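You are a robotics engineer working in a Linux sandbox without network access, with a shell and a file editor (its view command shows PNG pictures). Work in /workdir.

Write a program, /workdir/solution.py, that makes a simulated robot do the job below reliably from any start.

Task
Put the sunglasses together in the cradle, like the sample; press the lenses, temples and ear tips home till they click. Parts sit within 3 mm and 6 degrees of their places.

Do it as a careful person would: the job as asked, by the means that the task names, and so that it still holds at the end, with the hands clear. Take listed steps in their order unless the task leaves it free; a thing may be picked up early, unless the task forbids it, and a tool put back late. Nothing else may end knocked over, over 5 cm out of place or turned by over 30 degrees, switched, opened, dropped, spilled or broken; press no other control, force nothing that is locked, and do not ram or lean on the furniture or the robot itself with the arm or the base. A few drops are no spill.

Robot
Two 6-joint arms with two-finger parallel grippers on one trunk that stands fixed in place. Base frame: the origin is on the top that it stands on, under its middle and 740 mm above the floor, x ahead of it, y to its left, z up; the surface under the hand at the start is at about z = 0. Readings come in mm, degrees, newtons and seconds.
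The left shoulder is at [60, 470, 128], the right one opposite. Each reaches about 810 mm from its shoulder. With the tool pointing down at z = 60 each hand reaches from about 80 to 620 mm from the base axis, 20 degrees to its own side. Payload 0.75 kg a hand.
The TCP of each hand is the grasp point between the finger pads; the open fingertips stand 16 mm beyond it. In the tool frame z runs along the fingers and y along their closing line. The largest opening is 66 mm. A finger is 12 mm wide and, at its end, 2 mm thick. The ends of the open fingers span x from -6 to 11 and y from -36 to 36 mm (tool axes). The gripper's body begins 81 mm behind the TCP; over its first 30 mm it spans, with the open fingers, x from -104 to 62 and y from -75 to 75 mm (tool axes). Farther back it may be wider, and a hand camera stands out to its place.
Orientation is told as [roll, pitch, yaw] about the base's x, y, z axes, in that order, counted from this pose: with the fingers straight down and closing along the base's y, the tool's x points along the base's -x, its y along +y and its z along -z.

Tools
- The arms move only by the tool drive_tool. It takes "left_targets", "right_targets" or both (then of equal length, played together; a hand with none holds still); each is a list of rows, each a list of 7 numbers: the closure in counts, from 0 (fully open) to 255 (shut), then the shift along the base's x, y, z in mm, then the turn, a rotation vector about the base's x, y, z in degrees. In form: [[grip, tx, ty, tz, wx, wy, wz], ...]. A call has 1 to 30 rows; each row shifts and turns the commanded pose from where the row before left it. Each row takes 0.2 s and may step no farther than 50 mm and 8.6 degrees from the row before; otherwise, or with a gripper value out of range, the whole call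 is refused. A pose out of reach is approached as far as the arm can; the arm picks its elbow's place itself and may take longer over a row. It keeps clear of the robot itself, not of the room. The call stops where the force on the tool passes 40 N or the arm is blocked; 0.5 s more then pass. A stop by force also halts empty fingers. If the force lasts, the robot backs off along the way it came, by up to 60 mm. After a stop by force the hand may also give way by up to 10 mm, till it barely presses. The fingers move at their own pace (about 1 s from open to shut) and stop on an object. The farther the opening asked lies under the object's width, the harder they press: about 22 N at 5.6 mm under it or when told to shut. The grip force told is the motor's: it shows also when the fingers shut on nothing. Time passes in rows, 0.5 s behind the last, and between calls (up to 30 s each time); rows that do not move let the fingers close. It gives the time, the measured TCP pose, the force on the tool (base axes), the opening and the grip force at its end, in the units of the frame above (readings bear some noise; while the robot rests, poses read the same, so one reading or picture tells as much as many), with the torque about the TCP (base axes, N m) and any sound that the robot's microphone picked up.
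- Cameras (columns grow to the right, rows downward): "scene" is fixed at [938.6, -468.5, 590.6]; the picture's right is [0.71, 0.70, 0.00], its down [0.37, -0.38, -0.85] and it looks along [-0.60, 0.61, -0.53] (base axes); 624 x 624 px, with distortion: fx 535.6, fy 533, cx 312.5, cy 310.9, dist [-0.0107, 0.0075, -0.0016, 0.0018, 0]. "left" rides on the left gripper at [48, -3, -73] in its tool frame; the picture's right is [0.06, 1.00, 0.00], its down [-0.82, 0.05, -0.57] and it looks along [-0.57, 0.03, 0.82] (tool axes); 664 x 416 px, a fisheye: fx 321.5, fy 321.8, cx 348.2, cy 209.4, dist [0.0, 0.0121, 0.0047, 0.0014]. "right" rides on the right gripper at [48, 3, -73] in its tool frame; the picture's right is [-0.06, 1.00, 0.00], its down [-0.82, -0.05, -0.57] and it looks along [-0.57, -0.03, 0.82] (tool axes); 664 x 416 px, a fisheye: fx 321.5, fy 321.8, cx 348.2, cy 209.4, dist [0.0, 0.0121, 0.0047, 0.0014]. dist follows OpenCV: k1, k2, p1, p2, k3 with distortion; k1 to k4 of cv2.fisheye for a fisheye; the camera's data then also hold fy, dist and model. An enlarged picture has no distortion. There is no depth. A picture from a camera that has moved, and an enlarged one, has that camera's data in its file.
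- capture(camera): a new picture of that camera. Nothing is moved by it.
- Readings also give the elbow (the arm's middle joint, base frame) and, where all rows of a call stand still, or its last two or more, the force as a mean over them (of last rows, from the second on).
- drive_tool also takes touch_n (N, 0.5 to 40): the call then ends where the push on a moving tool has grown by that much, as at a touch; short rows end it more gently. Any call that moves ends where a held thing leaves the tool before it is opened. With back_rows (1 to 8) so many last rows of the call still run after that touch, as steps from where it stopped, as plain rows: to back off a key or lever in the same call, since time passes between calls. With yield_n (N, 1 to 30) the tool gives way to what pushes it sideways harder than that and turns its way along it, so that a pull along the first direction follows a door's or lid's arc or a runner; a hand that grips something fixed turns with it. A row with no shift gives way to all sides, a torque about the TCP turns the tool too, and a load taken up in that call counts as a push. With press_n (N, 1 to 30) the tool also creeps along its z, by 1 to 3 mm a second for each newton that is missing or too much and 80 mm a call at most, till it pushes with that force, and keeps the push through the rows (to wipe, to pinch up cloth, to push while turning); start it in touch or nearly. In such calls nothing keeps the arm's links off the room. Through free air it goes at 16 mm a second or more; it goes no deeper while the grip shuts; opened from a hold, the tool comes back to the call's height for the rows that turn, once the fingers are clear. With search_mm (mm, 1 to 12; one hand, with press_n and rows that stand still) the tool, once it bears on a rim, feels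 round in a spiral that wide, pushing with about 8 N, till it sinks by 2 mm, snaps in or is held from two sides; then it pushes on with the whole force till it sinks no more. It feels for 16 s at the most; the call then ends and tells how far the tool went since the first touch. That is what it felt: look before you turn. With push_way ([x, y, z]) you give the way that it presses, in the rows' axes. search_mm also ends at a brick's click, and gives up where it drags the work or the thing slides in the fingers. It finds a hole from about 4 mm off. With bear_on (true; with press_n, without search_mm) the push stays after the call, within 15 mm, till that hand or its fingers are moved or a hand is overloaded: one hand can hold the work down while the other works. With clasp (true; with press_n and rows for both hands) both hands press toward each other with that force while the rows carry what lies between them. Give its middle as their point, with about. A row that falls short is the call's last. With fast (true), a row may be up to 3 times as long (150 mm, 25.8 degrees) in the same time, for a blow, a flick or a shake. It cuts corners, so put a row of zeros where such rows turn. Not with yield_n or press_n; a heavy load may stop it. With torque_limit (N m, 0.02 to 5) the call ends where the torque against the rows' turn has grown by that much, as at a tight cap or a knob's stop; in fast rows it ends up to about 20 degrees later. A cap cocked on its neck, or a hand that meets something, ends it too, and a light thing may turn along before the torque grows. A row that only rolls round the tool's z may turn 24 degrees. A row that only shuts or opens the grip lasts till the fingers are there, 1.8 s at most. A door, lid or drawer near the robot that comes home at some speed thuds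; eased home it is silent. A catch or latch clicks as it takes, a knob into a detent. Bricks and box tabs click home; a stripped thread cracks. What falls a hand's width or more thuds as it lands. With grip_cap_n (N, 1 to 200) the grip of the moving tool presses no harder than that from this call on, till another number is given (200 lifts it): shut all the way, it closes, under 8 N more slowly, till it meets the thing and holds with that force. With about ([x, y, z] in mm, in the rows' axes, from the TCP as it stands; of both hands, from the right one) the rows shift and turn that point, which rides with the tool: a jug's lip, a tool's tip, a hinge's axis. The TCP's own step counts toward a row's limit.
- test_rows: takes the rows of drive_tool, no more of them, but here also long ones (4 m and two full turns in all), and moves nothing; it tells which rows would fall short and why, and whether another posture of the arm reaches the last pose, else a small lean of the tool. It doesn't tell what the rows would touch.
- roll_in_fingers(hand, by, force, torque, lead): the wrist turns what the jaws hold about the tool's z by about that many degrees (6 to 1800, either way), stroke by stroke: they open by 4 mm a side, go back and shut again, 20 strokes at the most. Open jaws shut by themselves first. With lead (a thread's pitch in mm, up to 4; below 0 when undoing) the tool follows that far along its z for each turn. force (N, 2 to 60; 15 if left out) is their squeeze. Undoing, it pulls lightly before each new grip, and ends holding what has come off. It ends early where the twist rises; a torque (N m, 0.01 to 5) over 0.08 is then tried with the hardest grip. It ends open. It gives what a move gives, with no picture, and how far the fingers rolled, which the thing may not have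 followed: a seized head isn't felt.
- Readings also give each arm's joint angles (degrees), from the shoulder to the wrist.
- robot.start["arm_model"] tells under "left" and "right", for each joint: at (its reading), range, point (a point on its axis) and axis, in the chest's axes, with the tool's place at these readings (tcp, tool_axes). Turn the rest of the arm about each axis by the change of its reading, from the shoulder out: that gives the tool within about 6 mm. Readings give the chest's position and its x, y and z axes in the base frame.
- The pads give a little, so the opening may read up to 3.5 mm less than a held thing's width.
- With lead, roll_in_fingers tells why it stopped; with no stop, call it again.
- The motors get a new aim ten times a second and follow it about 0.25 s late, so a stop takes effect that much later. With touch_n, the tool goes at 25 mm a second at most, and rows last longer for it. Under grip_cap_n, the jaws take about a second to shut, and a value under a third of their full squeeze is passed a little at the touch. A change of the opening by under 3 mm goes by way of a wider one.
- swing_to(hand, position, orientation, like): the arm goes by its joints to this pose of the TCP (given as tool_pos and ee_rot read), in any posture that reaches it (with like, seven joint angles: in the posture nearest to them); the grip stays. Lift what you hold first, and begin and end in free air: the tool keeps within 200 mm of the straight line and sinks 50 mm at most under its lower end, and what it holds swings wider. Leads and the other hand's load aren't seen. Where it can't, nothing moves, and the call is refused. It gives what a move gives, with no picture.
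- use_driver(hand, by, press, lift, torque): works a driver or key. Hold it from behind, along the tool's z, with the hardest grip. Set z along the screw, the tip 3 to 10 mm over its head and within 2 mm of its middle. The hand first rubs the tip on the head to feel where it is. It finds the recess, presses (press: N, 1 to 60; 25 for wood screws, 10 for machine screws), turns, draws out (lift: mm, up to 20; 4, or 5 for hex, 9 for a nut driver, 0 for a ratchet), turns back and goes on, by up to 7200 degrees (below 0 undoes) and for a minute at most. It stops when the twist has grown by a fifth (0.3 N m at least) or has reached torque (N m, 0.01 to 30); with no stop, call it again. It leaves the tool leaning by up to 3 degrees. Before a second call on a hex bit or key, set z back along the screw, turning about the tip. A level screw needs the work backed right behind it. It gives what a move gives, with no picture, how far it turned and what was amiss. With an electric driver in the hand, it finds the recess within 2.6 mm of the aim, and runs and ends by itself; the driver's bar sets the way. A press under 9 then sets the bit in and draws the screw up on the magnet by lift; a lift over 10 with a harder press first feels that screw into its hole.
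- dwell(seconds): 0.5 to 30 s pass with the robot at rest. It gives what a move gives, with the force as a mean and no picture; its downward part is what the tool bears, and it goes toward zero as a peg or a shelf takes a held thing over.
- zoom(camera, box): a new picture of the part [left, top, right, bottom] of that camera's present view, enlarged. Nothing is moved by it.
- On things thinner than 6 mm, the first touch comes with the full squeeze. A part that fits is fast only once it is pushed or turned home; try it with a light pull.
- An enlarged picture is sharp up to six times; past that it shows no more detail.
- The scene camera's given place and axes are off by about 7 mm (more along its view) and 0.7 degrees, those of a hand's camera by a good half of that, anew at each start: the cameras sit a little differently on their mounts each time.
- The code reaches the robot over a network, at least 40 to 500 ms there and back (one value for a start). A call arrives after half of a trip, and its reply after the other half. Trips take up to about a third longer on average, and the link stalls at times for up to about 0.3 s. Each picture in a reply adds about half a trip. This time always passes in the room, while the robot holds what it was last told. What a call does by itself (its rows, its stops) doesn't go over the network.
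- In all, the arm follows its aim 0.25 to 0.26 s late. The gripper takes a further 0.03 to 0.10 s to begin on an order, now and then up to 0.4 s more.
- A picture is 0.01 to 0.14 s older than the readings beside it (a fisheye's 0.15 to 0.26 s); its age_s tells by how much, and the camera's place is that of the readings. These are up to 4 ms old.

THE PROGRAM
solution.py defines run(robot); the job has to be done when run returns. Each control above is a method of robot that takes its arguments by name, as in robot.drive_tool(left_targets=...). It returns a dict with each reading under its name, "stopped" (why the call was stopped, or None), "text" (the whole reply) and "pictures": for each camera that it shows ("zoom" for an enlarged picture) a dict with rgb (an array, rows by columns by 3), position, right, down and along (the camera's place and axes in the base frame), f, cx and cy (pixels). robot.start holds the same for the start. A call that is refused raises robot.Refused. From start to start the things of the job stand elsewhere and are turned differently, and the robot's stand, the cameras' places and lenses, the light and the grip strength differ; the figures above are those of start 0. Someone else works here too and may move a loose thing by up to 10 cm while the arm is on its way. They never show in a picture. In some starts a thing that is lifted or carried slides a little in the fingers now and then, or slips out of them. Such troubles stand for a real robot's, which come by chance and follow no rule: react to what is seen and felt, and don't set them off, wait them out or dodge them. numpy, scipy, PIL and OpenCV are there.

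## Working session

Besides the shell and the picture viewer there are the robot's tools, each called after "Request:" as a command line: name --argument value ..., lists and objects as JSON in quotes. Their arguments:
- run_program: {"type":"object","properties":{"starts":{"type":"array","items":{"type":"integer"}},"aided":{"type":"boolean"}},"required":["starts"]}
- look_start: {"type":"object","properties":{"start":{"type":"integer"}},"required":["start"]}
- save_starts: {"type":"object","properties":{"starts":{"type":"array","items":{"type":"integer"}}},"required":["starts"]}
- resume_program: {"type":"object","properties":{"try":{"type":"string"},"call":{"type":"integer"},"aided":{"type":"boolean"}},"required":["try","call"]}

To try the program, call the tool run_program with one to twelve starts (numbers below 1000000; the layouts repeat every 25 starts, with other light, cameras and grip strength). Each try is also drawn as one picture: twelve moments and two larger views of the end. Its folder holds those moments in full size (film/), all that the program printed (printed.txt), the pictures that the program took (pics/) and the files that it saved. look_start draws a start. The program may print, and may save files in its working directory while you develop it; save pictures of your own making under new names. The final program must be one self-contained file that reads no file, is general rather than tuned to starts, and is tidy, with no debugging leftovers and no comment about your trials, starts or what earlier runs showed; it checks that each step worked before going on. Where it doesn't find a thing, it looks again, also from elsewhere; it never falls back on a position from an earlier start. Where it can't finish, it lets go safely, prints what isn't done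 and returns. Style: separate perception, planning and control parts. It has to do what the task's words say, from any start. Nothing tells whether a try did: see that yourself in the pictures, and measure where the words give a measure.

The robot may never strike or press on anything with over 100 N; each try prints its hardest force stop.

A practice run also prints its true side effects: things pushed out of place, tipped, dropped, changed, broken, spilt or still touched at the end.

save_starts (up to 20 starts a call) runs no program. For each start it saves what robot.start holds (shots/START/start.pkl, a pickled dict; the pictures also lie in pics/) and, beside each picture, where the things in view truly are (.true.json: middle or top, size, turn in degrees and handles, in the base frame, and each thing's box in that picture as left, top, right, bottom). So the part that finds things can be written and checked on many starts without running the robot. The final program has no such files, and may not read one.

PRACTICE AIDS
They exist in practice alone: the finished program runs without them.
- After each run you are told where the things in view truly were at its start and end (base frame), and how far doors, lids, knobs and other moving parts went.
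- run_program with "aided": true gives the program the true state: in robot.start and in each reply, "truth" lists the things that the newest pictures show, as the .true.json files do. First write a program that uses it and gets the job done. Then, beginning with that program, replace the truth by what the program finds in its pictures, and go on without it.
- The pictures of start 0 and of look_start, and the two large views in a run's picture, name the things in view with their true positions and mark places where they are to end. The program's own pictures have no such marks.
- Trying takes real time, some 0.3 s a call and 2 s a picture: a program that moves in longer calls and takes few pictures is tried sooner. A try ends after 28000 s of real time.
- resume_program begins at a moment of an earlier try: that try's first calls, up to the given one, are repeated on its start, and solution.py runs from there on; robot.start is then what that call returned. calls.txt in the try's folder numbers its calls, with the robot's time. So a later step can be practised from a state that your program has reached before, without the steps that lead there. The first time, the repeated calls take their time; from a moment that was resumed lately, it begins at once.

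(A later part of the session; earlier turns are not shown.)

```bash
cd /workdir; cat src/a_geometry.py src/a_shape.py src/b_robot.py src/c_things.py
```

```text
import contextlib
import functools
import itertools
import re
from dataclasses import dataclass, replace

import cv2
import numpy as np
from scipy.spatial import ConvexHull
from scipy.spatial.transform import Rotation

# ======================================================================================
# Geometry. Lengths are in mm, angles in radians, poses are 4 x 4 matrices.
# ======================================================================================

DEG = np.pi / 180
X, Y, Z = np.eye(3)


def turn(vector):
    """Rotation matrix of a rotation vector."""
    return cv2.Rodrigues(np.asarray(vector, float))[0]


def turn_vector(matrix):
    """Rotation vector of a rotation matrix."""
    skew = np.array([matrix[2, 1] - matrix[1, 2], matrix[0, 2] - matrix[2, 0], matrix[1, 0] - matrix[0, 1]]) / 2
    sine, cosine = norm(skew), (matrix[0, 0] + matrix[1, 1] + matrix[2, 2] - 1) / 2
    if cosine < -0.9:
        return Rotation.from_matrix(matrix[:3, :3]).as_rotvec()
    return skew if sine < 1e-9 else skew * np.arctan2(sine, cosine) / sine


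def pose(rotation=None, position=None):
    result = np.eye(4)
    if rotation is not None:
        result[:3, :3] = rotation
    if position is not None:
        result[:3, 3] = position
    return result


def flat_pose(x, y, z, yaw):
    return pose(turn(Z * yaw), (x, y, z))


def inverse(frame):
    return pose(frame[:3, :3].T, -frame[:3, :3].T @ frame[:3, 3])


def carry(frame, points):
    """Points given in a frame, in that frame's parent."""
    return np.asarray(points, float) @ frame[:3, :3].T + frame[:3, 3]


def shifted(frame, shift):
    return pose(frame[:3, :3], frame[:3, 3] + shift)


def backed(frame, distance):
    """The frame drawn back along its own z."""
    return shifted(frame, -distance * frame[:3, 2])


def nudged(frame, twist):
    """The frame shifted and turned along its own axes."""
    return frame @ pose(turn(twist[3:]), twist[:3])


def difference(goal, frame):
    """Shift and turn, in the parent's axes, that take a frame to a goal."""
    return np.r_[goal[:3, 3] - frame[:3, 3], turn_vector(goal[:3, :3] @ frame[:3, :3].T)]


def adjoint(frame):
    """Takes a small shift and turn along a frame's own axes to its parent's."""
    result = np.zeros((6, 6))
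    result[:3, :3] = result[3:, 3:] = frame[:3, :3]
    x, y, z = frame[:3, 3]
    result[:3, 3:] = np.array([[0, -z, y], [z, 0, -x], [-y, x, 0]]) @ frame[:3, :3]
    return result


def spread(shift, degrees):
    """Standard deviations of a pose."""
    return np.r_[np.broadcast_to(shift, 3), np.broadcast_to(degrees, 3) * DEG]


def norm(vector):
    return float(np.sqrt(np.dot(vector, vector)))


def unit(vectors):
    return vectors / np.maximum(np.linalg.norm(vectors, axis=-1, keepdims=True), 1e-12)


def facing(direction):
    """Some axes whose z runs along a direction."""
    along = unit(direction)
    across = unit(np.cross(along, np.eye(3)[np.abs(along).argmin()]))
    return np.c_[across, np.cross(along, across), along]


def wrapped(angle):
    return (angle + np.pi) % (2 * np.pi) - np.pi


def yaw_of(frame):
    return np.arctan2(frame[1, 0], frame[0, 0])


def tilt_of(frame):
    return np.arccos(np.clip(frame[2, 2], -1, 1))


PLAIN, RED, GREEN, GOLD, BLACK, STEEL, STROKE, HOLLOW = range(8)


class Shape:
    """A body made of convex solids, each given as its corners and its colour."""

    def __init__(self, solids):
        self.solids = list(solids)
        self.points = np.vstack([corners for corners, _ in solids])
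        self.colours = np.array([colour for _, colour in solids])
        self.centres = np.array([(corners.min(0) + corners.max(0)) / 2 for corners, _ in solids])
        self.radii = np.array([norm(np.ptp(corners, axis=0)) / 2 for corners, _ in solids])
        planes, ends, sides, owners, first = [], [], [], [], 0
        for number, (corners, _) in enumerate(solids):
            hull = ConvexHull(corners)
            faces = np.c_[np.repeat(np.arange(hull.nsimplex), 3), hull.neighbors.ravel()]
            normals = hull.equations[faces, :3]
            sharp = (faces[:, 0] < faces[:, 1]) & (normals.prod(1).sum(1) < 0.99999)
            ends.append(first + hull.simplices[:, [1, 2, 2, 0, 0, 1]].reshape(-1, 2)[sharp])
            sides.append(normals[sharp])
            owners += [number] * sharp.sum()
            planes.append(np.unique(hull.equations.round(5), axis=0))
            first += len(corners)
        self.planes = np.array([np.resize(rows, (max(map(len, planes)), 4)) for rows in planes], np.float32)
        self.edge_ends, self.edge_sides, self.edge_owners = np.vstack(ends), np.vstack(sides), np.array(owners)

    def cloud(self):
        """Points along the edges, some 3 mm apart."""
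        ends = self.points[self.edge_ends]
        points = np.vstack([np.linspace(first, last, int(norm(last - first) / 3) + 2) for first, last in ends])
        points = points[np.argsort(-points[:, 2])]
        return points[np.unique(np.round(points / 2.5), axis=0, return_index=True)[1]]

    def distances(self, points):
        """How far at least each point is from the body."""
        return (self.planes[..., :3] @ points.T.astype(np.float32) + self.planes[..., 3:]).max(1).min(0)

    def hits(self, eye, rays):
        """The rays that meet a solid, that solid, and how far from the eye."""
        offsets = self.centres - eye
        ray, solid = np.nonzero((offsets ** 2).sum(1) - (rays @ offsets.T) ** 2 < self.radii ** 2)
        closing = 1e-9 - (self.planes[solid, :, :3] @ rays[ray, :, None].astype(np.float32))[..., 0]
        crossing = (self.planes @ np.r_[eye, 1].astype(np.float32))[solid] / closing
        enter = np.where(closing > 0, crossing, 0).max(1)
        hit = enter < np.where(closing < 0, crossing, np.inf).min(1)
        return ray[hit], solid[hit], enter[hit]


def box(x, y, z):
    return np.array([(a, b, c) for a in x for b in y for c in z], float)


def stack(*layers):
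    """Corners of the solid through flat outlines, each given with its height."""
    return np.vstack([np.c_[outline, np.full(len(outline), height)] for outline, height in layers])


def disc(x, y, radius, corners=16):
    angles = np.arange(corners) * 2 * np.pi / corners
    return np.c_[x + radius * np.cos(angles), y + radius * np.sin(angles)]


def rounded(centres, radius, corners=7):
    """Outline at a distance round a convex polygon."""
    sides = np.roll(centres, -1, 0) - centres
    last = np.arctan2(-sides[:, 0], sides[:, 1])
    first = np.roll(last, 1)
    angles = first[:, None] + ((last - first) % (2 * np.pi))[:, None] * np.linspace(0, 1, corners)
    return (np.array(centres)[:, None] + radius * np.stack([np.cos(angles), np.sin(angles)], -1)).reshape(-1, 2)


def oblong(x, y, half_x, half_y, radius=0.0):
    corners = np.array([(1, 1), (-1, 1), (-1, -1), (1, -1)]) * (half_x - radius, half_y - radius) + (x, y)
    return rounded(corners, radius, 4) if radius else corners


def ring(inner, outer, bottom, top, colour):
    pieces = [np.vstack([inner[[i - 1, i]], outer[[i - 1, i]]]) for i in range(len(inner))]
    return [(stack((piece, bottom), (piece, top)), colour) for piece in pieces]


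def mirrored(solids):
    return [(corners * (-1, 1, 1), colour) for corners, colour in solids]


def paired(solids):
    return solids + mirrored(solids)


def moved(frame, solids):
    return [(carry(frame, corners), colour) for corners, colour in solids]


# ======================================================================================
# Models: the robot.
# ======================================================================================

SIDES = ("left", "right")
OTHER_SIDE = {"left": "right", "right": "left"}
UPPER_ARM = np.array([59.55, 0.0, 300.0])
FOREARM, HAND_LENGTH = 300.0, 199.7
TOOL_DOWN = np.diag([-1.0, 1.0, -1.0])
FULL_OPENING = 66.0
FINGERTIP, FINGERTIP_HALF_WIDTH = np.array([3.5, 0.0, 16.15]), 5.0
HAND_BODY = Shape([(corners, PLAIN) for corners in (
    box((-26, 26), (-75, 75), (-112, -81)), box((-32, 32), (-38, 38), (-215, -112)),
    box((-104, -26), (-26, 26), (-138, -81)), box((26, 64), (-15, 15), (-100, -66)))])
FOREARM_BODY = Shape([(box((-FOREARM, 20), (-35, 35), (-25, 25)), PLAIN)])
MAST_BALLS = np.array([(-0.3 * max(z - 70, 0), 0, z, np.interp(z, (55, 110), (55, 26))) for z in range(15, 640, 20)])


@functools.cache
def fingers(opening):
    tip = [(-1.5, -0.13, 16.0), (8.4, -0.02, 16.37), (-1.5, 1.7, 15.8), (8.4, 1.7, 16.17)]
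    root = [(-21.8, 5.6, -40), (22, 5.6, -40), (-12, 28.9, -40), (18.56, 28.9, -40)]
    wedge, foot = np.array(tip + root), np.vstack([root, box((-26, 26), (5, 33), (-50, -81))])
    return Shape([((corners + Y * opening / 2) * (1, way, 1), colour)
                  for corners, colour in ((wedge, BLACK), (foot, PLAIN)) for way in (1, -1)])


JAWS = Shape([(fingers(FULL_OPENING).points[:16], PLAIN)])


class Linkage:
    """Kinematics of one arm as its readings tell them. Its six joints turn about z, y, y, x, y and x."""

    AXES = np.array([Z, Y, Y, X, Y, X])
    STRAIGHT_AHEAD = np.array([0, 0, np.pi / 2, 0, 0, 0])
    LINKS = [pose(), pose(None, UPPER_ARM), pose(None, X * FOREARM), pose(), pose(),
             pose(turn(Y * np.pi / 2), X * HAND_LENGTH)]

    def __init__(self, start, side):
        model, used = start["arm_model"][side], [0, 1, 3, 4, 5, 6]
        self.side = side
        self.shoulder = np.array(model["point"][1]) + Z * round(start["chest position"][2])
        self.signs = np.where(self.AXES[:, 1] == 1, 1, np.sign(model["axis"][0][2]))
        self.limits = np.sort(np.array(model["range"])[used] * self.signs[:, None], 1) * DEG

    def steps(self, q):
        """From each joint to the next, and from the last to the tool."""
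        return [pose(turn(axis * angle)) @ link for axis, angle, link in zip(self.AXES, q - self.STRAIGHT_AHEAD, self.LINKS)]

    def frames(self, q):
        """The poses of the six joints and of the tool."""
        return np.array(list(itertools.accumulate(self.steps(q), np.matmul, initial=pose(None, self.shoulder))))

    def tool(self, q):
        return self.frames(q)[6]

    def jacobian(self, q, point=(0, 0, 0)):
        """Shift of a point given in the tool's frame, and the tool's turn, for each joint's radian."""
        frames = self.frames(q)
        spin = np.einsum("jab,jb->ja", frames[:6, :3, :3], self.AXES)
        return np.vstack([np.cross(spin, carry(frames[6], point) - frames[:6, :3, 3]).T, spin.T])

    def solve(self, tool, near=None):
        """Joint angles for a tool pose, elbow up; None if it is too far."""
        reach = tool[:3, 3] - tool[:3, 2] * HAND_LENGTH - self.shoulder
        span, upper = norm(reach), norm(UPPER_ARM)
        if not 50 < span < upper + FOREARM:
            return None
        lean = np.arctan2(np.hypot(reach[0], reach[1]), reach[2])
        waist = np.arctan2(reach[1], reach[0])
        lift = lean - np.arccos((span ** 2 + upper ** 2 - FOREARM ** 2) / (2 * span * upper))
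        lift -= np.arctan2(UPPER_ARM[0], UPPER_ARM[2])
        slope = lean + np.arccos((span ** 2 + FOREARM ** 2 - upper ** 2) / (2 * span * FOREARM))
        wrist = (turn(Z * waist) @ turn(Y * (slope - np.pi / 2))).T @ tool[:3, :3] @ self.LINKS[5][:3, :3].T
        q = np.array([waist, lift, slope - lift, np.arctan2(wrist[1, 0], -wrist[2, 0]),
                      np.arccos(np.clip(wrist[0, 0], -1, 1)), np.arctan2(wrist[0, 1], wrist[0, 2])])
        return q if near is None else near + wrapped(q - near)

    def read(self, reply):
        """Joint angles of a reply; the tool's pose gives them more finely than their own readings."""
        rotation = Rotation.from_euler("xyz", reply[self.side + "_ee_rot"], degrees=True).as_matrix()
        tool = pose(rotation @ TOOL_DOWN, reply[self.side + "_tool_pos"])
        q = np.delete(reply[self.side + "_joint angles"], 2) * DEG * self.signs
        weights = np.r_[np.full(3, 1 / 0.06), np.full(9, 1 / (0.04 * DEG))]
        system = np.vstack([self.jacobian(q), np.eye(6)]) * weights[:, None]
        return q + np.linalg.lstsq(system, np.r_[difference(tool, self.tool(q)), np.zeros(6)] * weights)[0]


# ======================================================================================
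# Models: the things of the job. In each, x runs to the glasses' right, y to the brow and z up.
# ======================================================================================

RIM_CORNERS = np.array([(49.67, 10.41), (19.74, 9.42), (28.93, -8.40), (45.10, -6.85)])
LENS_MIDDLE, LENS_THICKNESS = np.array([35.0, 1.0, 2.1]), 4.8
SOCKET, SOCKET_DEPTH = np.array([68.43, 11.26, 12.9]), 7.3
PIN_FOOT, PIN_LENGTH = np.array([-3.0, 0.0, 84.95]), 17.2
CRADLE_HEIGHT, SAMPLE_HEIGHT = 14.0, 30.0


def patch(outline, height, colour):
    return stack((outline, height - 0.02), (outline, height)), colour


def cradle_solids():
    def peg(x, y):
        return stack((disc(x, y, 2.95), 0), (disc(x, y, 2.95), 3.9), (disc(x, y, 1.23), 6.9)), BLACK

    printed = rounded(np.array([(49.7, 10.56), (19.73, 9.58), (28.96, -8.5), (45.13, -6.97)]), 11.73)
    halves = paired([peg(33.99, 27.69), peg(36.99, -25.39), peg(78.77, 11.3), patch(printed, 0.3, STROKE)])
    return halves + [peg(0, -7.19), (box((-95, 95), (-42, 42), (-CRADLE_HEIGHT, -0.3)), PLAIN)]


def frame_solids():
    outer, wall, ledge = (rounded(RIM_CORNERS, radius) for radius in (13.76, 10.7, 8.16))
    block = oblong(*SOCKET[:2], 6.38, 8.36, 1.8)
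    nose_pad = carry(flat_pose(9.8, 0.74, 0, 0.47), box((-0.8, 0.8), (-5, 5), (4, 10.3)))
    half = ring(wall, outer, 0.2, 5, RED) + ring(ledge, wall, 0.2, LENS_MIDDLE[2], RED)
    half += [(stack((block, 0.2), (block, SOCKET[2] - 0.02)), RED), (nose_pad, RED),
             patch(oblong(*SOCKET[:2], 2.46, 4.48), SOCKET[2], HOLLOW)]
    return paired(half) + [(box((-7.5, 7.5), (7, 13.5), (0.5, 5)), RED)]


def lens_solids():
    edge = rounded(RIM_CORNERS - LENS_MIDDLE[:2], 9.85)
    return [patch(edge, LENS_THICKNESS, GREEN), (stack((edge, 0), (edge, LENS_THICKNESS - 0.02)), PLAIN)]


def temple_solids():
    knee, x = (oblong(0, 0, 2.49, 5.77), 41.4), PIN_FOOT[0]
    return [(stack((oblong(0, 0, 1, 3), 0.3), (oblong(0, 0, 2, 4), 1.6), (oblong(0, 0, 2, 4), SOCKET_DEPTH)), PLAIN),
            (stack((oblong(0, 0, 2.87, 6.8), SOCKET_DEPTH), knee), RED),
            (stack(knee, (oblong(x, 0, 2.36, 3.2), PIN_FOOT[2])), RED),
            (box((3.56, 3.58), (-4.06, 4.06), (11.16, 31.15)), GOLD),
            (stack((disc(0, 0, 1.85), 0), (disc(0, 0, 1.85), 15.1), (disc(0, 0, 0.92), PIN_LENGTH)) + PIN_FOOT, STEEL)]


def ear_tip_solids():
    path = np.array([(0, 0), (0, 26.8), (-0.32, 33.7), (-7.05, 46.2), (-17.03, 55.25)])
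    runs = unit(np.diff(path, axis=0))
    headings = np.arctan2(*(np.vstack([runs[0], runs]) + np.vstack([runs, runs[-1]])).T)
    rings = [carry(pose(turn(-X * heading), (0, *spot)), stack((disc(0, 0, radius), 0)))
             for spot, heading, radius in zip(path, headings, (5.01, 5.01, 4.81, 4.46, 4.01))]
    return [(np.vstack(pair), BLACK) for pair in zip(rings, rings[1:])]


def tray_solids():
    return ring(oblong(0, 0, 96, 101), oblong(0, 0, 100, 105), 0, 13, PLAIN) + [(box((-96, 96), (-101, 101), (0, 3.5)), PLAIN)]


@dataclass
class Grip:
    """A way to hold a part: the tool's pose in the part, the part's width there, and how much it is disliked."""
    tool: np.ndarray
    width: float
    cost: float


def pinches(spot, headings, most_lean, width, cost=0.0):
    """Grips with the fingertips' lowest corner at a spot; the tool leans about its closing line."""
    grips = []
    for heading, flip, share in itertools.product(headings, (0, 180), np.linspace(-1, 1, 13)):
        lean = share * most_lean * DEG
        rotation = turn(Z * (heading + flip) * DEG) @ turn(Y * lean) @ TOOL_DOWN
        position = spot + Z * FINGERTIP_HALF_WIDTH * abs(np.sin(lean)) - rotation @ FINGERTIP
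        camera_on_top = max(rotation[2, 0], 0)
        grips.append(Grip(pose(rotation, position), width, cost + share ** 2 + 0.6 * camera_on_top))
    return grips


@dataclass
class Place:
    """A pose in a parent. A part goes down into it and first meets it depth above."""
    parent: str | None
    pose: np.ndarray
    depth: float


@dataclass
class Part:
    kind: str
    shape: Shape
    seat: Place
    grips: list


def list_parts():
    grips = []
    for way in (-1, 1):
        grips += pinches((69.5 * way, SOCKET[1], 4), [0], 45, 16.7)
        grips += pinches((SOCKET[0] * way, SOCKET[1], 8), [90], 36, 12.8, 1.2)
    parts = {"frame": Part("frame", Shape(frame_solids()), Place("cradle", pose(), 6.9), grips)}
    for kind, (side, way) in itertools.product(("lens", "temple", "ear tip"), zip(SIDES, (-1, 1))):
        if kind == "lens":
            solids, base, spot, depth = lens_solids(), "frame", LENS_MIDDLE, 2.9
            grips = pinches((1.0 * way, 0.1, 2.0), [3.6 * way], 24, 37.2)
            for first, last in RIM_CORNERS[[(0, 2), (1, 3)], :] - LENS_MIDDLE[:2]:
                middle, across = (first + last) / 2 * (way, 1), (last - first) * (way, 1)
                grips += pinches(np.r_[middle, 2.0], [np.arctan2(-across[0], across[1]) / DEG], 24, norm(across) + 19.7, 1.2)
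        elif kind == "temple":
            solids, base, spot, depth, grips = temple_solids(), "frame", SOCKET - Z * SOCKET_DEPTH, SOCKET_DEPTH, []
            for height, cost in ((18, 0), (32, 0.5), (48, 1.2)):
                grips += pinches(Z * height, [90], 60, 5.5, cost) + pinches(Z * height, [0], 60, 12.6, cost + 0.8)
        else:
            solids, base, spot, depth = ear_tip_solids(), side + " temple", PIN_FOOT, PIN_LENGTH
            grips = pinches(Z * 10, range(0, 180, 15), 72, 10)
        seat = Place(base, pose(None, spot * (way, 1, 1)), depth)
        parts[f"{side} {kind}"] = Part(kind, Shape(solids if way > 0 else mirrored(solids)), seat, grips)
    return parts


def sample_solids():
    places, solids = {"cradle": pose()}, [(box((-90, 90), (-45, 45), (-SAMPLE_HEIGHT, -0.3)), PLAIN)]
    for name, part in PARTS.items():
        places[name] = places[part.seat.parent] @ part.seat.pose
        solids += moved(places[name], part.shape.solids)
    return solids


PARTS = list_parts()
SHAPES = {name: part.shape for name, part in PARTS.items()} | {
    "cradle": Shape(cradle_solids()),
    "sample": Shape(sample_solids()),
    "lens tray": Shape(tray_solids() + paired([(box((30, 38), (13, 73), (3.5, 16)), PLAIN),
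                                               (stack((disc(44, -44, 12), 3.5), (disc(44, -44, 12), 15.5)), PLAIN)])),
    "temple tray": Shape(tray_solids() + [(box((-70, 70), (30, 60), (3.5, 18)), PLAIN)]
                         + paired([(stack((disc(40, -40.6, 8), 3.5), (disc(40, -40.6, 8), 11.7)), PLAIN),
                                   (stack((disc(40, -40.6, 1.8), 11.7), (disc(40, -40.6, 1.8), 28)), PLAIN)]))}
TRAY_PLACES = {
    "lens tray": {"left lens": (44, -44.3, 16), "right lens": (-44, -44.3, 16)},
    "temple tray": {"left temple": (-40, 44.6, 11), "right temple": (40, 44.6, 11),
                    "left ear tip": (-40, -40.6, 12), "right ear tip": (40, -40.6, 12)}}



REDDISH, DARK, CLEAR = range(3)


def list_marks():
    """For each thing, groups of points that look reddish, dark or clear from afar."""
    def rims(radius):
        points = stack((rounded(RIM_CORNERS, radius, 2), 5))
        return np.vstack([points, points * (-1, 1, 1)])

    def around(points, radius):
        return (points[:, None] + stack((disc(0, 0, radius, 4), 0))).reshape(-1, 3)

    pegs = SHAPES["cradle"].centres[SHAPES["cradle"].colours == BLACK]
    stem, hook = np.outer(np.linspace(12, 80, 5), Z), np.vstack([5 * Z, SHAPES["left ear tip"].centres])
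    marks = {"cradle": [(DARK, pegs), (CLEAR, around(pegs, 8))], "frame": [(REDDISH, rims(11)), (CLEAR, rims(0))],
             "sample": [(REDDISH, rims(12)), (DARK, rims(2))]}
    for side, way in zip(SIDES, (-1, 1)):
        inner, outer = ((rims(radius)[:8] - LENS_MIDDLE * (1, 1, 0)) * (way, 1, 1) for radius in (7, 15))
        marks[side + " lens"] = [(DARK, np.vstack([inner, inner * (0.3, 0.3, 1)])), (CLEAR, outer)]
        marks[side + " temple"] = [(REDDISH, stem), (CLEAR, around(stem[::2], 14))]
        marks[side + " ear tip"] = [(DARK, hook), (CLEAR, around(hook[::2], 12))]
    return marks


def resting_poses(name):
    """The ways in which a thing may lie by itself at the origin."""
    if name in PARTS and PARTS[name].kind in ("temple", "ear tip"):
        return [pose(turn(Y * way * np.pi / 2), (-35 * way, 0, 8)) for way in (1, -1)]
    return [pose(None, Z * {"cradle": CRADLE_HEIGHT, "sample": SAMPLE_HEIGHT}.get(name, 6 * (name in PARTS)))]


MARKS = list_marks()
```

```bash
cd /workdir; cat src/e_belief.py src/f_world.py src/h_plan.py
```

```text
# ======================================================================================
# Perception: a Kalman filter over the things' poses and the errors of the robot's readings.
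# ======================================================================================

class Estimate:
    """A pose, and how each of the unknowns moves it along its own axes."""

    def __init__(self, frame, slopes):
        self.pose, self.slopes = frame, slopes

    def __matmul__(self, other):
        if isinstance(other, Estimate):
            return Estimate(self.pose @ other.pose, adjoint(inverse(other.pose)) @ self.slopes + other.slopes)
        return Estimate(self.pose @ other, adjoint(inverse(other)) @ self.slopes)

    def inverse(self):
        return Estimate(inverse(self.pose), -adjoint(self.pose) @ self.slopes)


class Belief:
    """Named poses with one covariance for them all."""

    def __init__(self):
        self.poses, self.slots, self.covariance = {}, {}, np.zeros((0, 0))

    def __getitem__(self, name):
        return Estimate(self.poses[name], np.eye(6, len(self.covariance), self.slots[name].start))

    def assume(self, name, frame, deviations):
        """Set a pose afresh, forgetting what was known of it."""
        if name not in self.slots:
            self.slots[name] = slice(len(self.covariance), len(self.covariance) + 6)
            self.covariance = np.pad(self.covariance, (0, 6))
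        self.poses[name] = frame
        self.covariance[self.slots[name]] = self.covariance[:, self.slots[name]] = 0
        self.loosen(name, deviations)

    def derive(self, name, estimate):
        """Set a pose to one that follows from the others."""
        self.poses[name] = estimate.pose
        self.covariance[self.slots[name]] = estimate.slopes @ self.covariance
        self.covariance[:, self.slots[name]] = self.covariance @ estimate.slopes.T

    def loosen(self, name, deviations, about=np.eye(4)):
        """Add doubt to a pose, along the axes of a frame given in it."""
        root = adjoint(about) * deviations
        self.covariance[self.slots[name], self.slots[name]] += root @ root.T

    def doubt(self, estimate):
        return estimate.slopes @ self.covariance @ estimate.slopes.T

    def learn(self, estimate, twist, information):
        """Take in a fit that began at this estimate and moved it by a twist."""
        cross, doubt = self.covariance @ estimate.slopes.T, self.doubt(estimate)
        change = cross @ np.linalg.solve(doubt, twist)
        self.covariance -= cross @ information @ np.linalg.solve(np.eye(6) + doubt @ information, cross.T)
        self.covariance = (self.covariance + self.covariance.T) / 2
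        self.poses = {name: nudged(frame, change[self.slots[name]]) for name, frame in self.poses.items()}

    def copy(self):
        other = Belief()
        other.poses, other.slots, other.covariance = dict(self.poses), dict(self.slots), self.covariance.copy()
        return other


class World:
    """Where the hands, the cameras and the things truly are. Each thing is placed in its parent:
    another thing, a hand, or the table (None)."""

    JOINT_DOUBTS = [spread((6, 4, 1), (0.3, 0.3, 1)), spread(0.1, (0.1, 0.3, 0)), spread(0.1, (0.1, 0.6, 0.1)),
                    spread(0.1, (3, 0.1, 0.1)), spread(0.1, (0, 2, 0.1)), spread(0.1, (2.5, 0, 0.1))]

    def __init__(self, start):
        self.linkages = {side: Linkage(start, side) for side in SIDES}
        self.belief, self.parents, self.joints, self.openings = Belief(), {}, {}, {}
        self.clicks = 0
        self.note(start)
        for side in SIDES:
            for joint, deviations in enumerate(self.JOINT_DOUBTS):
                self.belief.assume((side, joint), pose(), deviations)
            mount = inverse(self.linkages[side].tool(self.joints[side])) @ Picture(start["pictures"][side]).told_pose
            self.belief.assume((side, "camera"), mount, spread(3.5, 0.35))
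        self.belief.assume(("scene", "camera"), Picture(start["pictures"]["scene"]).told_pose, spread((7, 7, 20), 0.7))

    def note(self, reply):
        self.clicks += len(re.findall(r"^heard:.*(snap|click)", reply.get("text", ""), re.MULTILINE))
        for side in SIDES:
            self.joints[side] = self.linkages[side].read(reply)
            self.openings[side] = round(reply[side + "_gripper_width"], 1)

    def tool(self, side, q=None):
        """The true pose of a tool at these joint readings."""
        linkage = self.linkages[side]
        frame = pose(None, linkage.shoulder)
        for joint, step in enumerate(linkage.steps(self.joints[side] if q is None else q)):
            frame = frame @ self.belief.poses[side, joint] @ step
        return frame

    def solve(self, side, tool, near=None):
        """The joint readings at which a tool truly has this pose; None if it is too far."""
        linkage = self.linkages[side]
        offsets = np.array([turn_vector(self.belief.poses[side, joint]) @ axis for joint, axis in enumerate(linkage.AXES)])
        q = linkage.solve(tool, near)
        for _ in range(3):
            if q is None:
                return None
            q = linkage.solve(tool @ inverse(self.tool(side, q - offsets)) @ linkage.tool(q), q)
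        return None if q is None else q - offsets

    def estimate(self, name):
        """The pose of a thing or a hand in the base frame."""
        if name in self.parents:
            return self.estimate(self.parents[name]) @ self.belief[name]
        result = Estimate(pose(), np.zeros((6, len(self.belief.covariance))))
        if name is not None:
            result = result @ pose(None, self.linkages[name].shoulder)
            for joint, step in enumerate(self.linkages[name].steps(self.joints[name])):
                result = result @ self.belief[name, joint] @ step
        return result

    def pose(self, name):
        if name in self.parents:
            return self.pose(self.parents[name]) @ self.belief.poses[name]
        return pose() if name is None else self.tool(name)

    def locate(self, place):
        return self.pose(place.parent) @ place.pose

    def camera(self, name):
        return self.estimate(name if name in SIDES else None) @ self.belief[name, "camera"]

    def put(self, name, parent, frame, deviations):
        self.parents[name] = parent
        self.belief.assume(name, frame, deviations)

    def lay(self, name, frame):
        """Put a thing somewhere on the table. A part may lie on something; a tray comes with its parts."""
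        if name not in self.parents:
            for part, spot in TRAY_PLACES.get(name, {}).items():
                self.put(part, name, pose(None, spot), spread((0.5, 0.5, 0.1), (0.3, 0.3, 1)))
        self.put(name, None, frame, spread(0, 0))
        doubt = spread((60, 60, 6), (7, 7, 20)) if name in PARTS else spread((60, 60, 0.1), (0.05, 0.05, 20))
        self.belief.loosen(name, doubt, pose(frame[:3, :3].T, SHAPES[name].centres.mean(0)))

    def family(self, name):
        """A thing and all that is on it."""
        return [name] + [member for child, parent in self.parents.items() if parent == name for member in self.family(child)]

    def snapshot(self):
        return self.belief.copy(), dict(self.parents)

    def restore(self, snapshot):
        self.belief, self.parents = snapshot[0].copy(), dict(snapshot[1])

    def attach(self, name, parent):
        """From now on a thing moves with this parent."""
        self.belief.derive(name, self.estimate(parent).inverse() @ self.estimate(name))
        self.parents[name] = parent

    def load(self, side):
        return next((name for name, parent in self.parents.items() if parent == side), None)

    def bodies(self):
        """All that may stand in a camera's view, as shapes with their poses."""
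        result = {name: (SHAPES[name], self.pose(name)) for name in self.parents}
        for side in SIDES:
            tool, frames = self.tool(side), self.linkages[side].frames(self.joints[side])
            result[side] = fingers(self.openings[side]), tool
            result[side, "hand"] = HAND_BODY, tool
            result[side, "forearm"] = FOREARM_BODY, frames[3]
        return result


# ======================================================================================
# Planning: free room, routes and grips.
# ======================================================================================

ROUTE_MARGIN = 16.0
WORST_COST, RELAY_COST = 8.0, 1.3


class Room:
    """The free room of one arm, among the things as they stand now."""

    def __init__(self, world, side, without=(), other_arm=True):
        self.world, self.side, self.linkage = world, side, world.linkages[side]
        self.load = world.load(side)
        names = [name for name in world.parents if name != self.load and name not in without]
        balls = [MAST_BALLS] + [np.pad(carry(world.pose(name), SHAPES[name].cloud), ((0, 0), (0, 1))) for name in names]
        self.rear = min([-150.0] + [world.pose(name)[0, 3] - 130 for name in world.parents])
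        if other_arm:
            balls.append(arm_balls(world, OTHER_SIDE[side], world.joints[OTHER_SIDE[side]]))
        self.balls = np.vstack(balls)

    def allows(self, q):
        """Whether the joints keep off their limits and the arm off its singular postures."""
        if q is None:
            return False
        low, high = self.linkage.limits.T
        inside = (q > low + 5 * DEG).all() and (q < high - 5 * DEG).all()
        return inside and q[2] > 30 * DEG and abs(q[3]) < 125 * DEG and q[4] > 20 * DEG

    def gaps(self, q, opening):
        """How far the fingers, and the rest of the arm, keep from everything."""
        tool, joints = self.world.tool(self.side, q), self.linkage.frames(q)[:, :3, 3]
        own = np.c_[np.vstack([joints[0] - np.outer((100, 55), Z), np.linspace(joints[1], joints[2], 7)[:5]]),
                    (85, 62, 42, 35, 28, 28, 28)]
        balls = np.vstack([own, self.balls])
        local = carry(inverse(tool), balls[:, :3])
        square = (local ** 2).sum(1)
        gaps = []
        for shape, near in ((fingers(round(opening)), square < 140 ** 2), (HAND_BODY, (square < 260 ** 2) & (local[:, 2] < -25))):
            near |= balls[:, 3] > 0
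            corners = carry(tool, shape.points).min(0)
            gaps.append(min((shape.distances(local[near]) - balls[near, 3]).min(), corners[2], corners[0] - self.rear))
        high = self.balls[self.balls[:, 2] > 45]
        forearm, offsets = unit(joints[3] - joints[2]), high[:, :3] - joints[2]
        offsets -= np.outer((offsets @ forearm).clip(0, FOREARM), forearm)
        return gaps[0], min(gaps[1], (np.linalg.norm(offsets, axis=1) - high[:, 3]).min() - 42, joints[2, 0] - self.rear)

    def gap(self, q):
        """The least gap of the arm and its load."""
        gap = min(self.gaps(q, self.world.openings[self.side]))
        if self.load:
            frame = self.world.tool(self.side, q) @ self.world.belief.poses[self.load]
            corners, local = SHAPES[self.load].points, carry(inverse(frame), self.balls[:, :3])
            outside = np.linalg.norm(local - local.clip(corners.min(0), corners.max(0)), axis=1)
            gap = min(gap, (outside - self.balls[:, 3]).min(), carry(frame, corners)[:, 2].min() - 10)
        return gap

    def route(self, start, goal):
        """Joint angles to pass through on a free way, or None."""
        margins = [min(self.gap(q) - 2, ROUTE_MARGIN) for q in (start, goal)]

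        def free(first, last):
            shares = np.linspace(0, 1, int(sweep(first, last) / 18) + 2)
            for share in shares[np.argsort(np.arange(len(shares)) * 0.618 % 1)]:
                q = first + share * (last - first)
                margin = min(ROUTE_MARGIN + 8, margins[0] + sweep(start, q) / 12, margins[1] + sweep(q, goal) / 12)
                if self.gap(q) < margin:
                    return False
            return True

        for rise in (0, 3, 6, 10, 15, 21, 28, 36):
            up = np.array([0, -rise * DEG, 0, 0, 0, 0])
            for way in ([start, (start + goal) / 2 + up, goal], [start, start + up, goal + up, goal]):
                if all(free(*leg) for leg in itertools.pairwise(way)):
                    return way
        return self._explore(start, goal, free)

    def _explore(self, start, goal, free):
        """Grow a tree of free legs from each end till they meet."""
        chance, trees = np.random.default_rng(0), ([[start]], [[goal]])
        for _ in range(400):
            q = start + (goal - start) * chance.uniform(0, 1, 6) + chance.normal((0, -12, 0, 0, 0, 0), 18) * DEG
            if self.allows(q) and self.gap(q) > ROUTE_MARGIN:
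                nearest = [min(tree, key=lambda way: sweep(way[-1], q)) for tree in trees]
                joined = [free(way[-1], q) for way in nearest]
                if all(joined):
                    return nearest[0] + [q] + nearest[1][::-1]
                for tree, way in itertools.compress(zip(trees, nearest), joined):
                    tree.append(way + [q])
        return None


def sweep(first, last):
    """About how far the hand's corners travel between two postures."""
    return norm((last - first) * (550, 550, 420, 170, 230, 110))


def arm_balls(world, side, q):
    """Balls that enclose an arm."""
    joints = world.linkages[side].frames(q)[:, :3, 3]
    links = np.vstack([np.linspace(joints[1], joints[2], 8), np.linspace(joints[2], joints[3], 8)])
    hand = np.array([(0, 0, -160, 50), (-65, 0, -110, 55), (45, 0, -85, 30)]
                    + [(0, way * y, z, radius) for way in (-1, 1) for y, z, radius in ((40, -95, 50), (42, -45, 38), (30, -5, 30))])
    return np.vstack([np.c_[links, np.full(16, 48)], np.c_[carry(world.tool(side, q), hand[:, :3]), hand[:, 3]]])


@dataclass
class Transfer:
    """How one arm takes a part from one place to another."""
    name: str
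    side: str
    grip: Grip
    origin: Place
    goal: Place
    cost: float

    def retreat(self):
        """How far back along the fingers the hand is clear of the part."""
        points = carry(inverse(self.grip.tool), SHAPES[self.name].cloud)
        return next(way for way in range(45, 300, 5) if JAWS.distances(points + Z * way).min() > 22)


def strain(q, tool):
    """How badly a posture suits fine work: stretched, near the straight wrist, or leaning across the arm."""
    across = tool[:3, 2] @ (-np.sin(q[0]), np.cos(q[0]), 0)
    return (28 * DEG / (q[2] - 11 * DEG)) ** 3 + (22 * DEG / q[4]) ** 3 + 2 * across ** 2 + 0.2 * (q[5] / np.pi) ** 4


class Planner:
    """Plans how a part gets to its seat."""

    def __init__(self, world, name):
        self.world, self.name, self.part = world, name, PARTS[name]
        self.rooms = {side: Room(world, side, [name], other_arm=False) for side in SIDES}
        self.holds = list(itertools.product(SIDES, self.part.grips))

    def strains(self, place):
        """For each hold, its strain at a place; infinite where it does not reach."""
        frame, result = self.world.locate(place), np.full(len(self.holds), np.inf)
        for number, (side, grip) in enumerate(self.holds):
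            q = self.world.linkages[side].solve(frame @ grip.tool)
            if self.rooms[side].allows(q):
                result[number] = strain(q, frame @ grip.tool)
        return result

    def tightness(self, transfer, place):
        """A cost for how narrowly the hand gets to a place and away; infinite if it does not."""
        room, tool = self.rooms[transfer.side], self.world.locate(place) @ transfer.grip.tool
        stations = [(shifted(tool, 1.5 * Z), 5), (shifted(tool, Z * (place.depth + 30)), 0)]
        stations += [(backed(tool, share * transfer.retreat), 14) for share in (0.5, 1)]
        q, cost = None, 0.0
        for tool, slack in stations:
            q = self.world.solve(transfer.side, tool, q)
            if not room.allows(q):
                return np.inf
            finger_gap, hand_gap = room.gaps(q, transfer.grip.width + slack)
            if finger_gap < -0.5 or hand_gap < 5:
                return np.inf
            cost = max(cost, (8 / hand_gap) ** 2 + 1 / (finger_gap + 1.5))
        return cost

    def options(self, origin, goal, strains):
        costs = np.array([grip.cost for _, grip in self.holds]) + strains
        return [Transfer(self.name, *self.holds[number], origin, goal, costs[number])
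                for number in np.argsort(costs) if costs[number] < WORST_COST]

    def best(self, options):
        best = None
        for option in options:
            if best and option.cost >= best.cost:
                break
            if HAND_BODY.distances(carry(inverse(option.grip.tool), self.part.shape.cloud)).min() > 8:
                option.cost += self.tightness(option, option.origin) + self.tightness(option, option.goal)
                if option.cost < (best.cost if best else WORST_COST):
                    best = option
        return best

    def next_transfer(self):
        """The transfer to the seat or, if that is better, to a place on the table to go on from; or None."""
        seat = self.part.seat
        origin = Place(self.world.parents[self.name], self.world.belief.poses[self.name], seat.depth)
        first, last = 0.3 * self.strains(origin), self.strains(seat)
        best = self.best(self.options(origin, seat, first + last))
        least = best.cost if best else np.inf
        for spot in self.table_places() if least > 2 * RELAY_COST else ():
            between = 0.3 * self.strains(spot)
            there = self.best(self.options(origin, spot, first + between)[:12])
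            onward = there and self.best(self.options(spot, seat, between + last)[:12])
            if onward and there.cost + onward.cost + RELAY_COST < least:
                best, least = there, there.cost + onward.cost + RELAY_COST
        return best

    def table_places(self, count=30):
        """Free places for the part between the things, where there must be table."""
        world, chance = self.world, np.random.default_rng(0)
        others = [(SHAPES[name], world.pose(name)) for name in world.parents if name != self.name]
        posts = np.array([(0, 0)] + [linkage.shoulder[:2] for linkage in world.linkages.values()])
        standing = np.vstack([carry(frame, shape.points) for shape, frame in others])
        table = ConvexHull(np.vstack([posts, standing[standing[:, 2] < 5, :2]])).equations
        for _ in range(3000 if self.part.kind in ("frame", "lens") else 0):
            place = flat_pose(*chance.uniform((60, -260, 0, -np.pi), (450, 260, 0, np.pi)))
            points = carry(place, self.part.shape.cloud[::5])
            if ((points[:, :2] @ table[:, :2].T + table[:, 2]).max() < -5
                    and (np.linalg.norm(points[:, None, :2] - posts, axis=2) > (80, 140, 140)).all()
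                    and all(shape.distances(carry(inverse(frame), points)).min() > 15 for shape, frame in others)):
                yield Place(None, place, 0.0)
                count -= 1
                if count == 0:
                    return


def viewpoint(world, side, target, height, swing=0.0):
    """A posture from which a hand's camera looks down on a point of the table, or None."""
    room, shoulder = Room(world, side, other_arm=False), world.linkages[side].shoulder[:2]
    way = np.asarray(target)[:2] - shoulder
    for drop, short in itertools.product((0, 25, 50, 80), (40, 90, 0, 150)):
        radius = np.clip(norm(way) - short, 200, 470 - short)
        lean = np.arctan2(norm(way) - radius + 48, height - drop + 73) - 17 * DEG
        rotation = turn(Z * (np.arctan2(way[1], way[0]) + swing)) @ turn(-Y * lean) @ TOOL_DOWN
        q = world.solve(side, pose(rotation, np.r_[shoulder + radius * unit(way), height - drop]))
        if room.allows(q) and room.gap(q) > 30:
            return q
    return None
```

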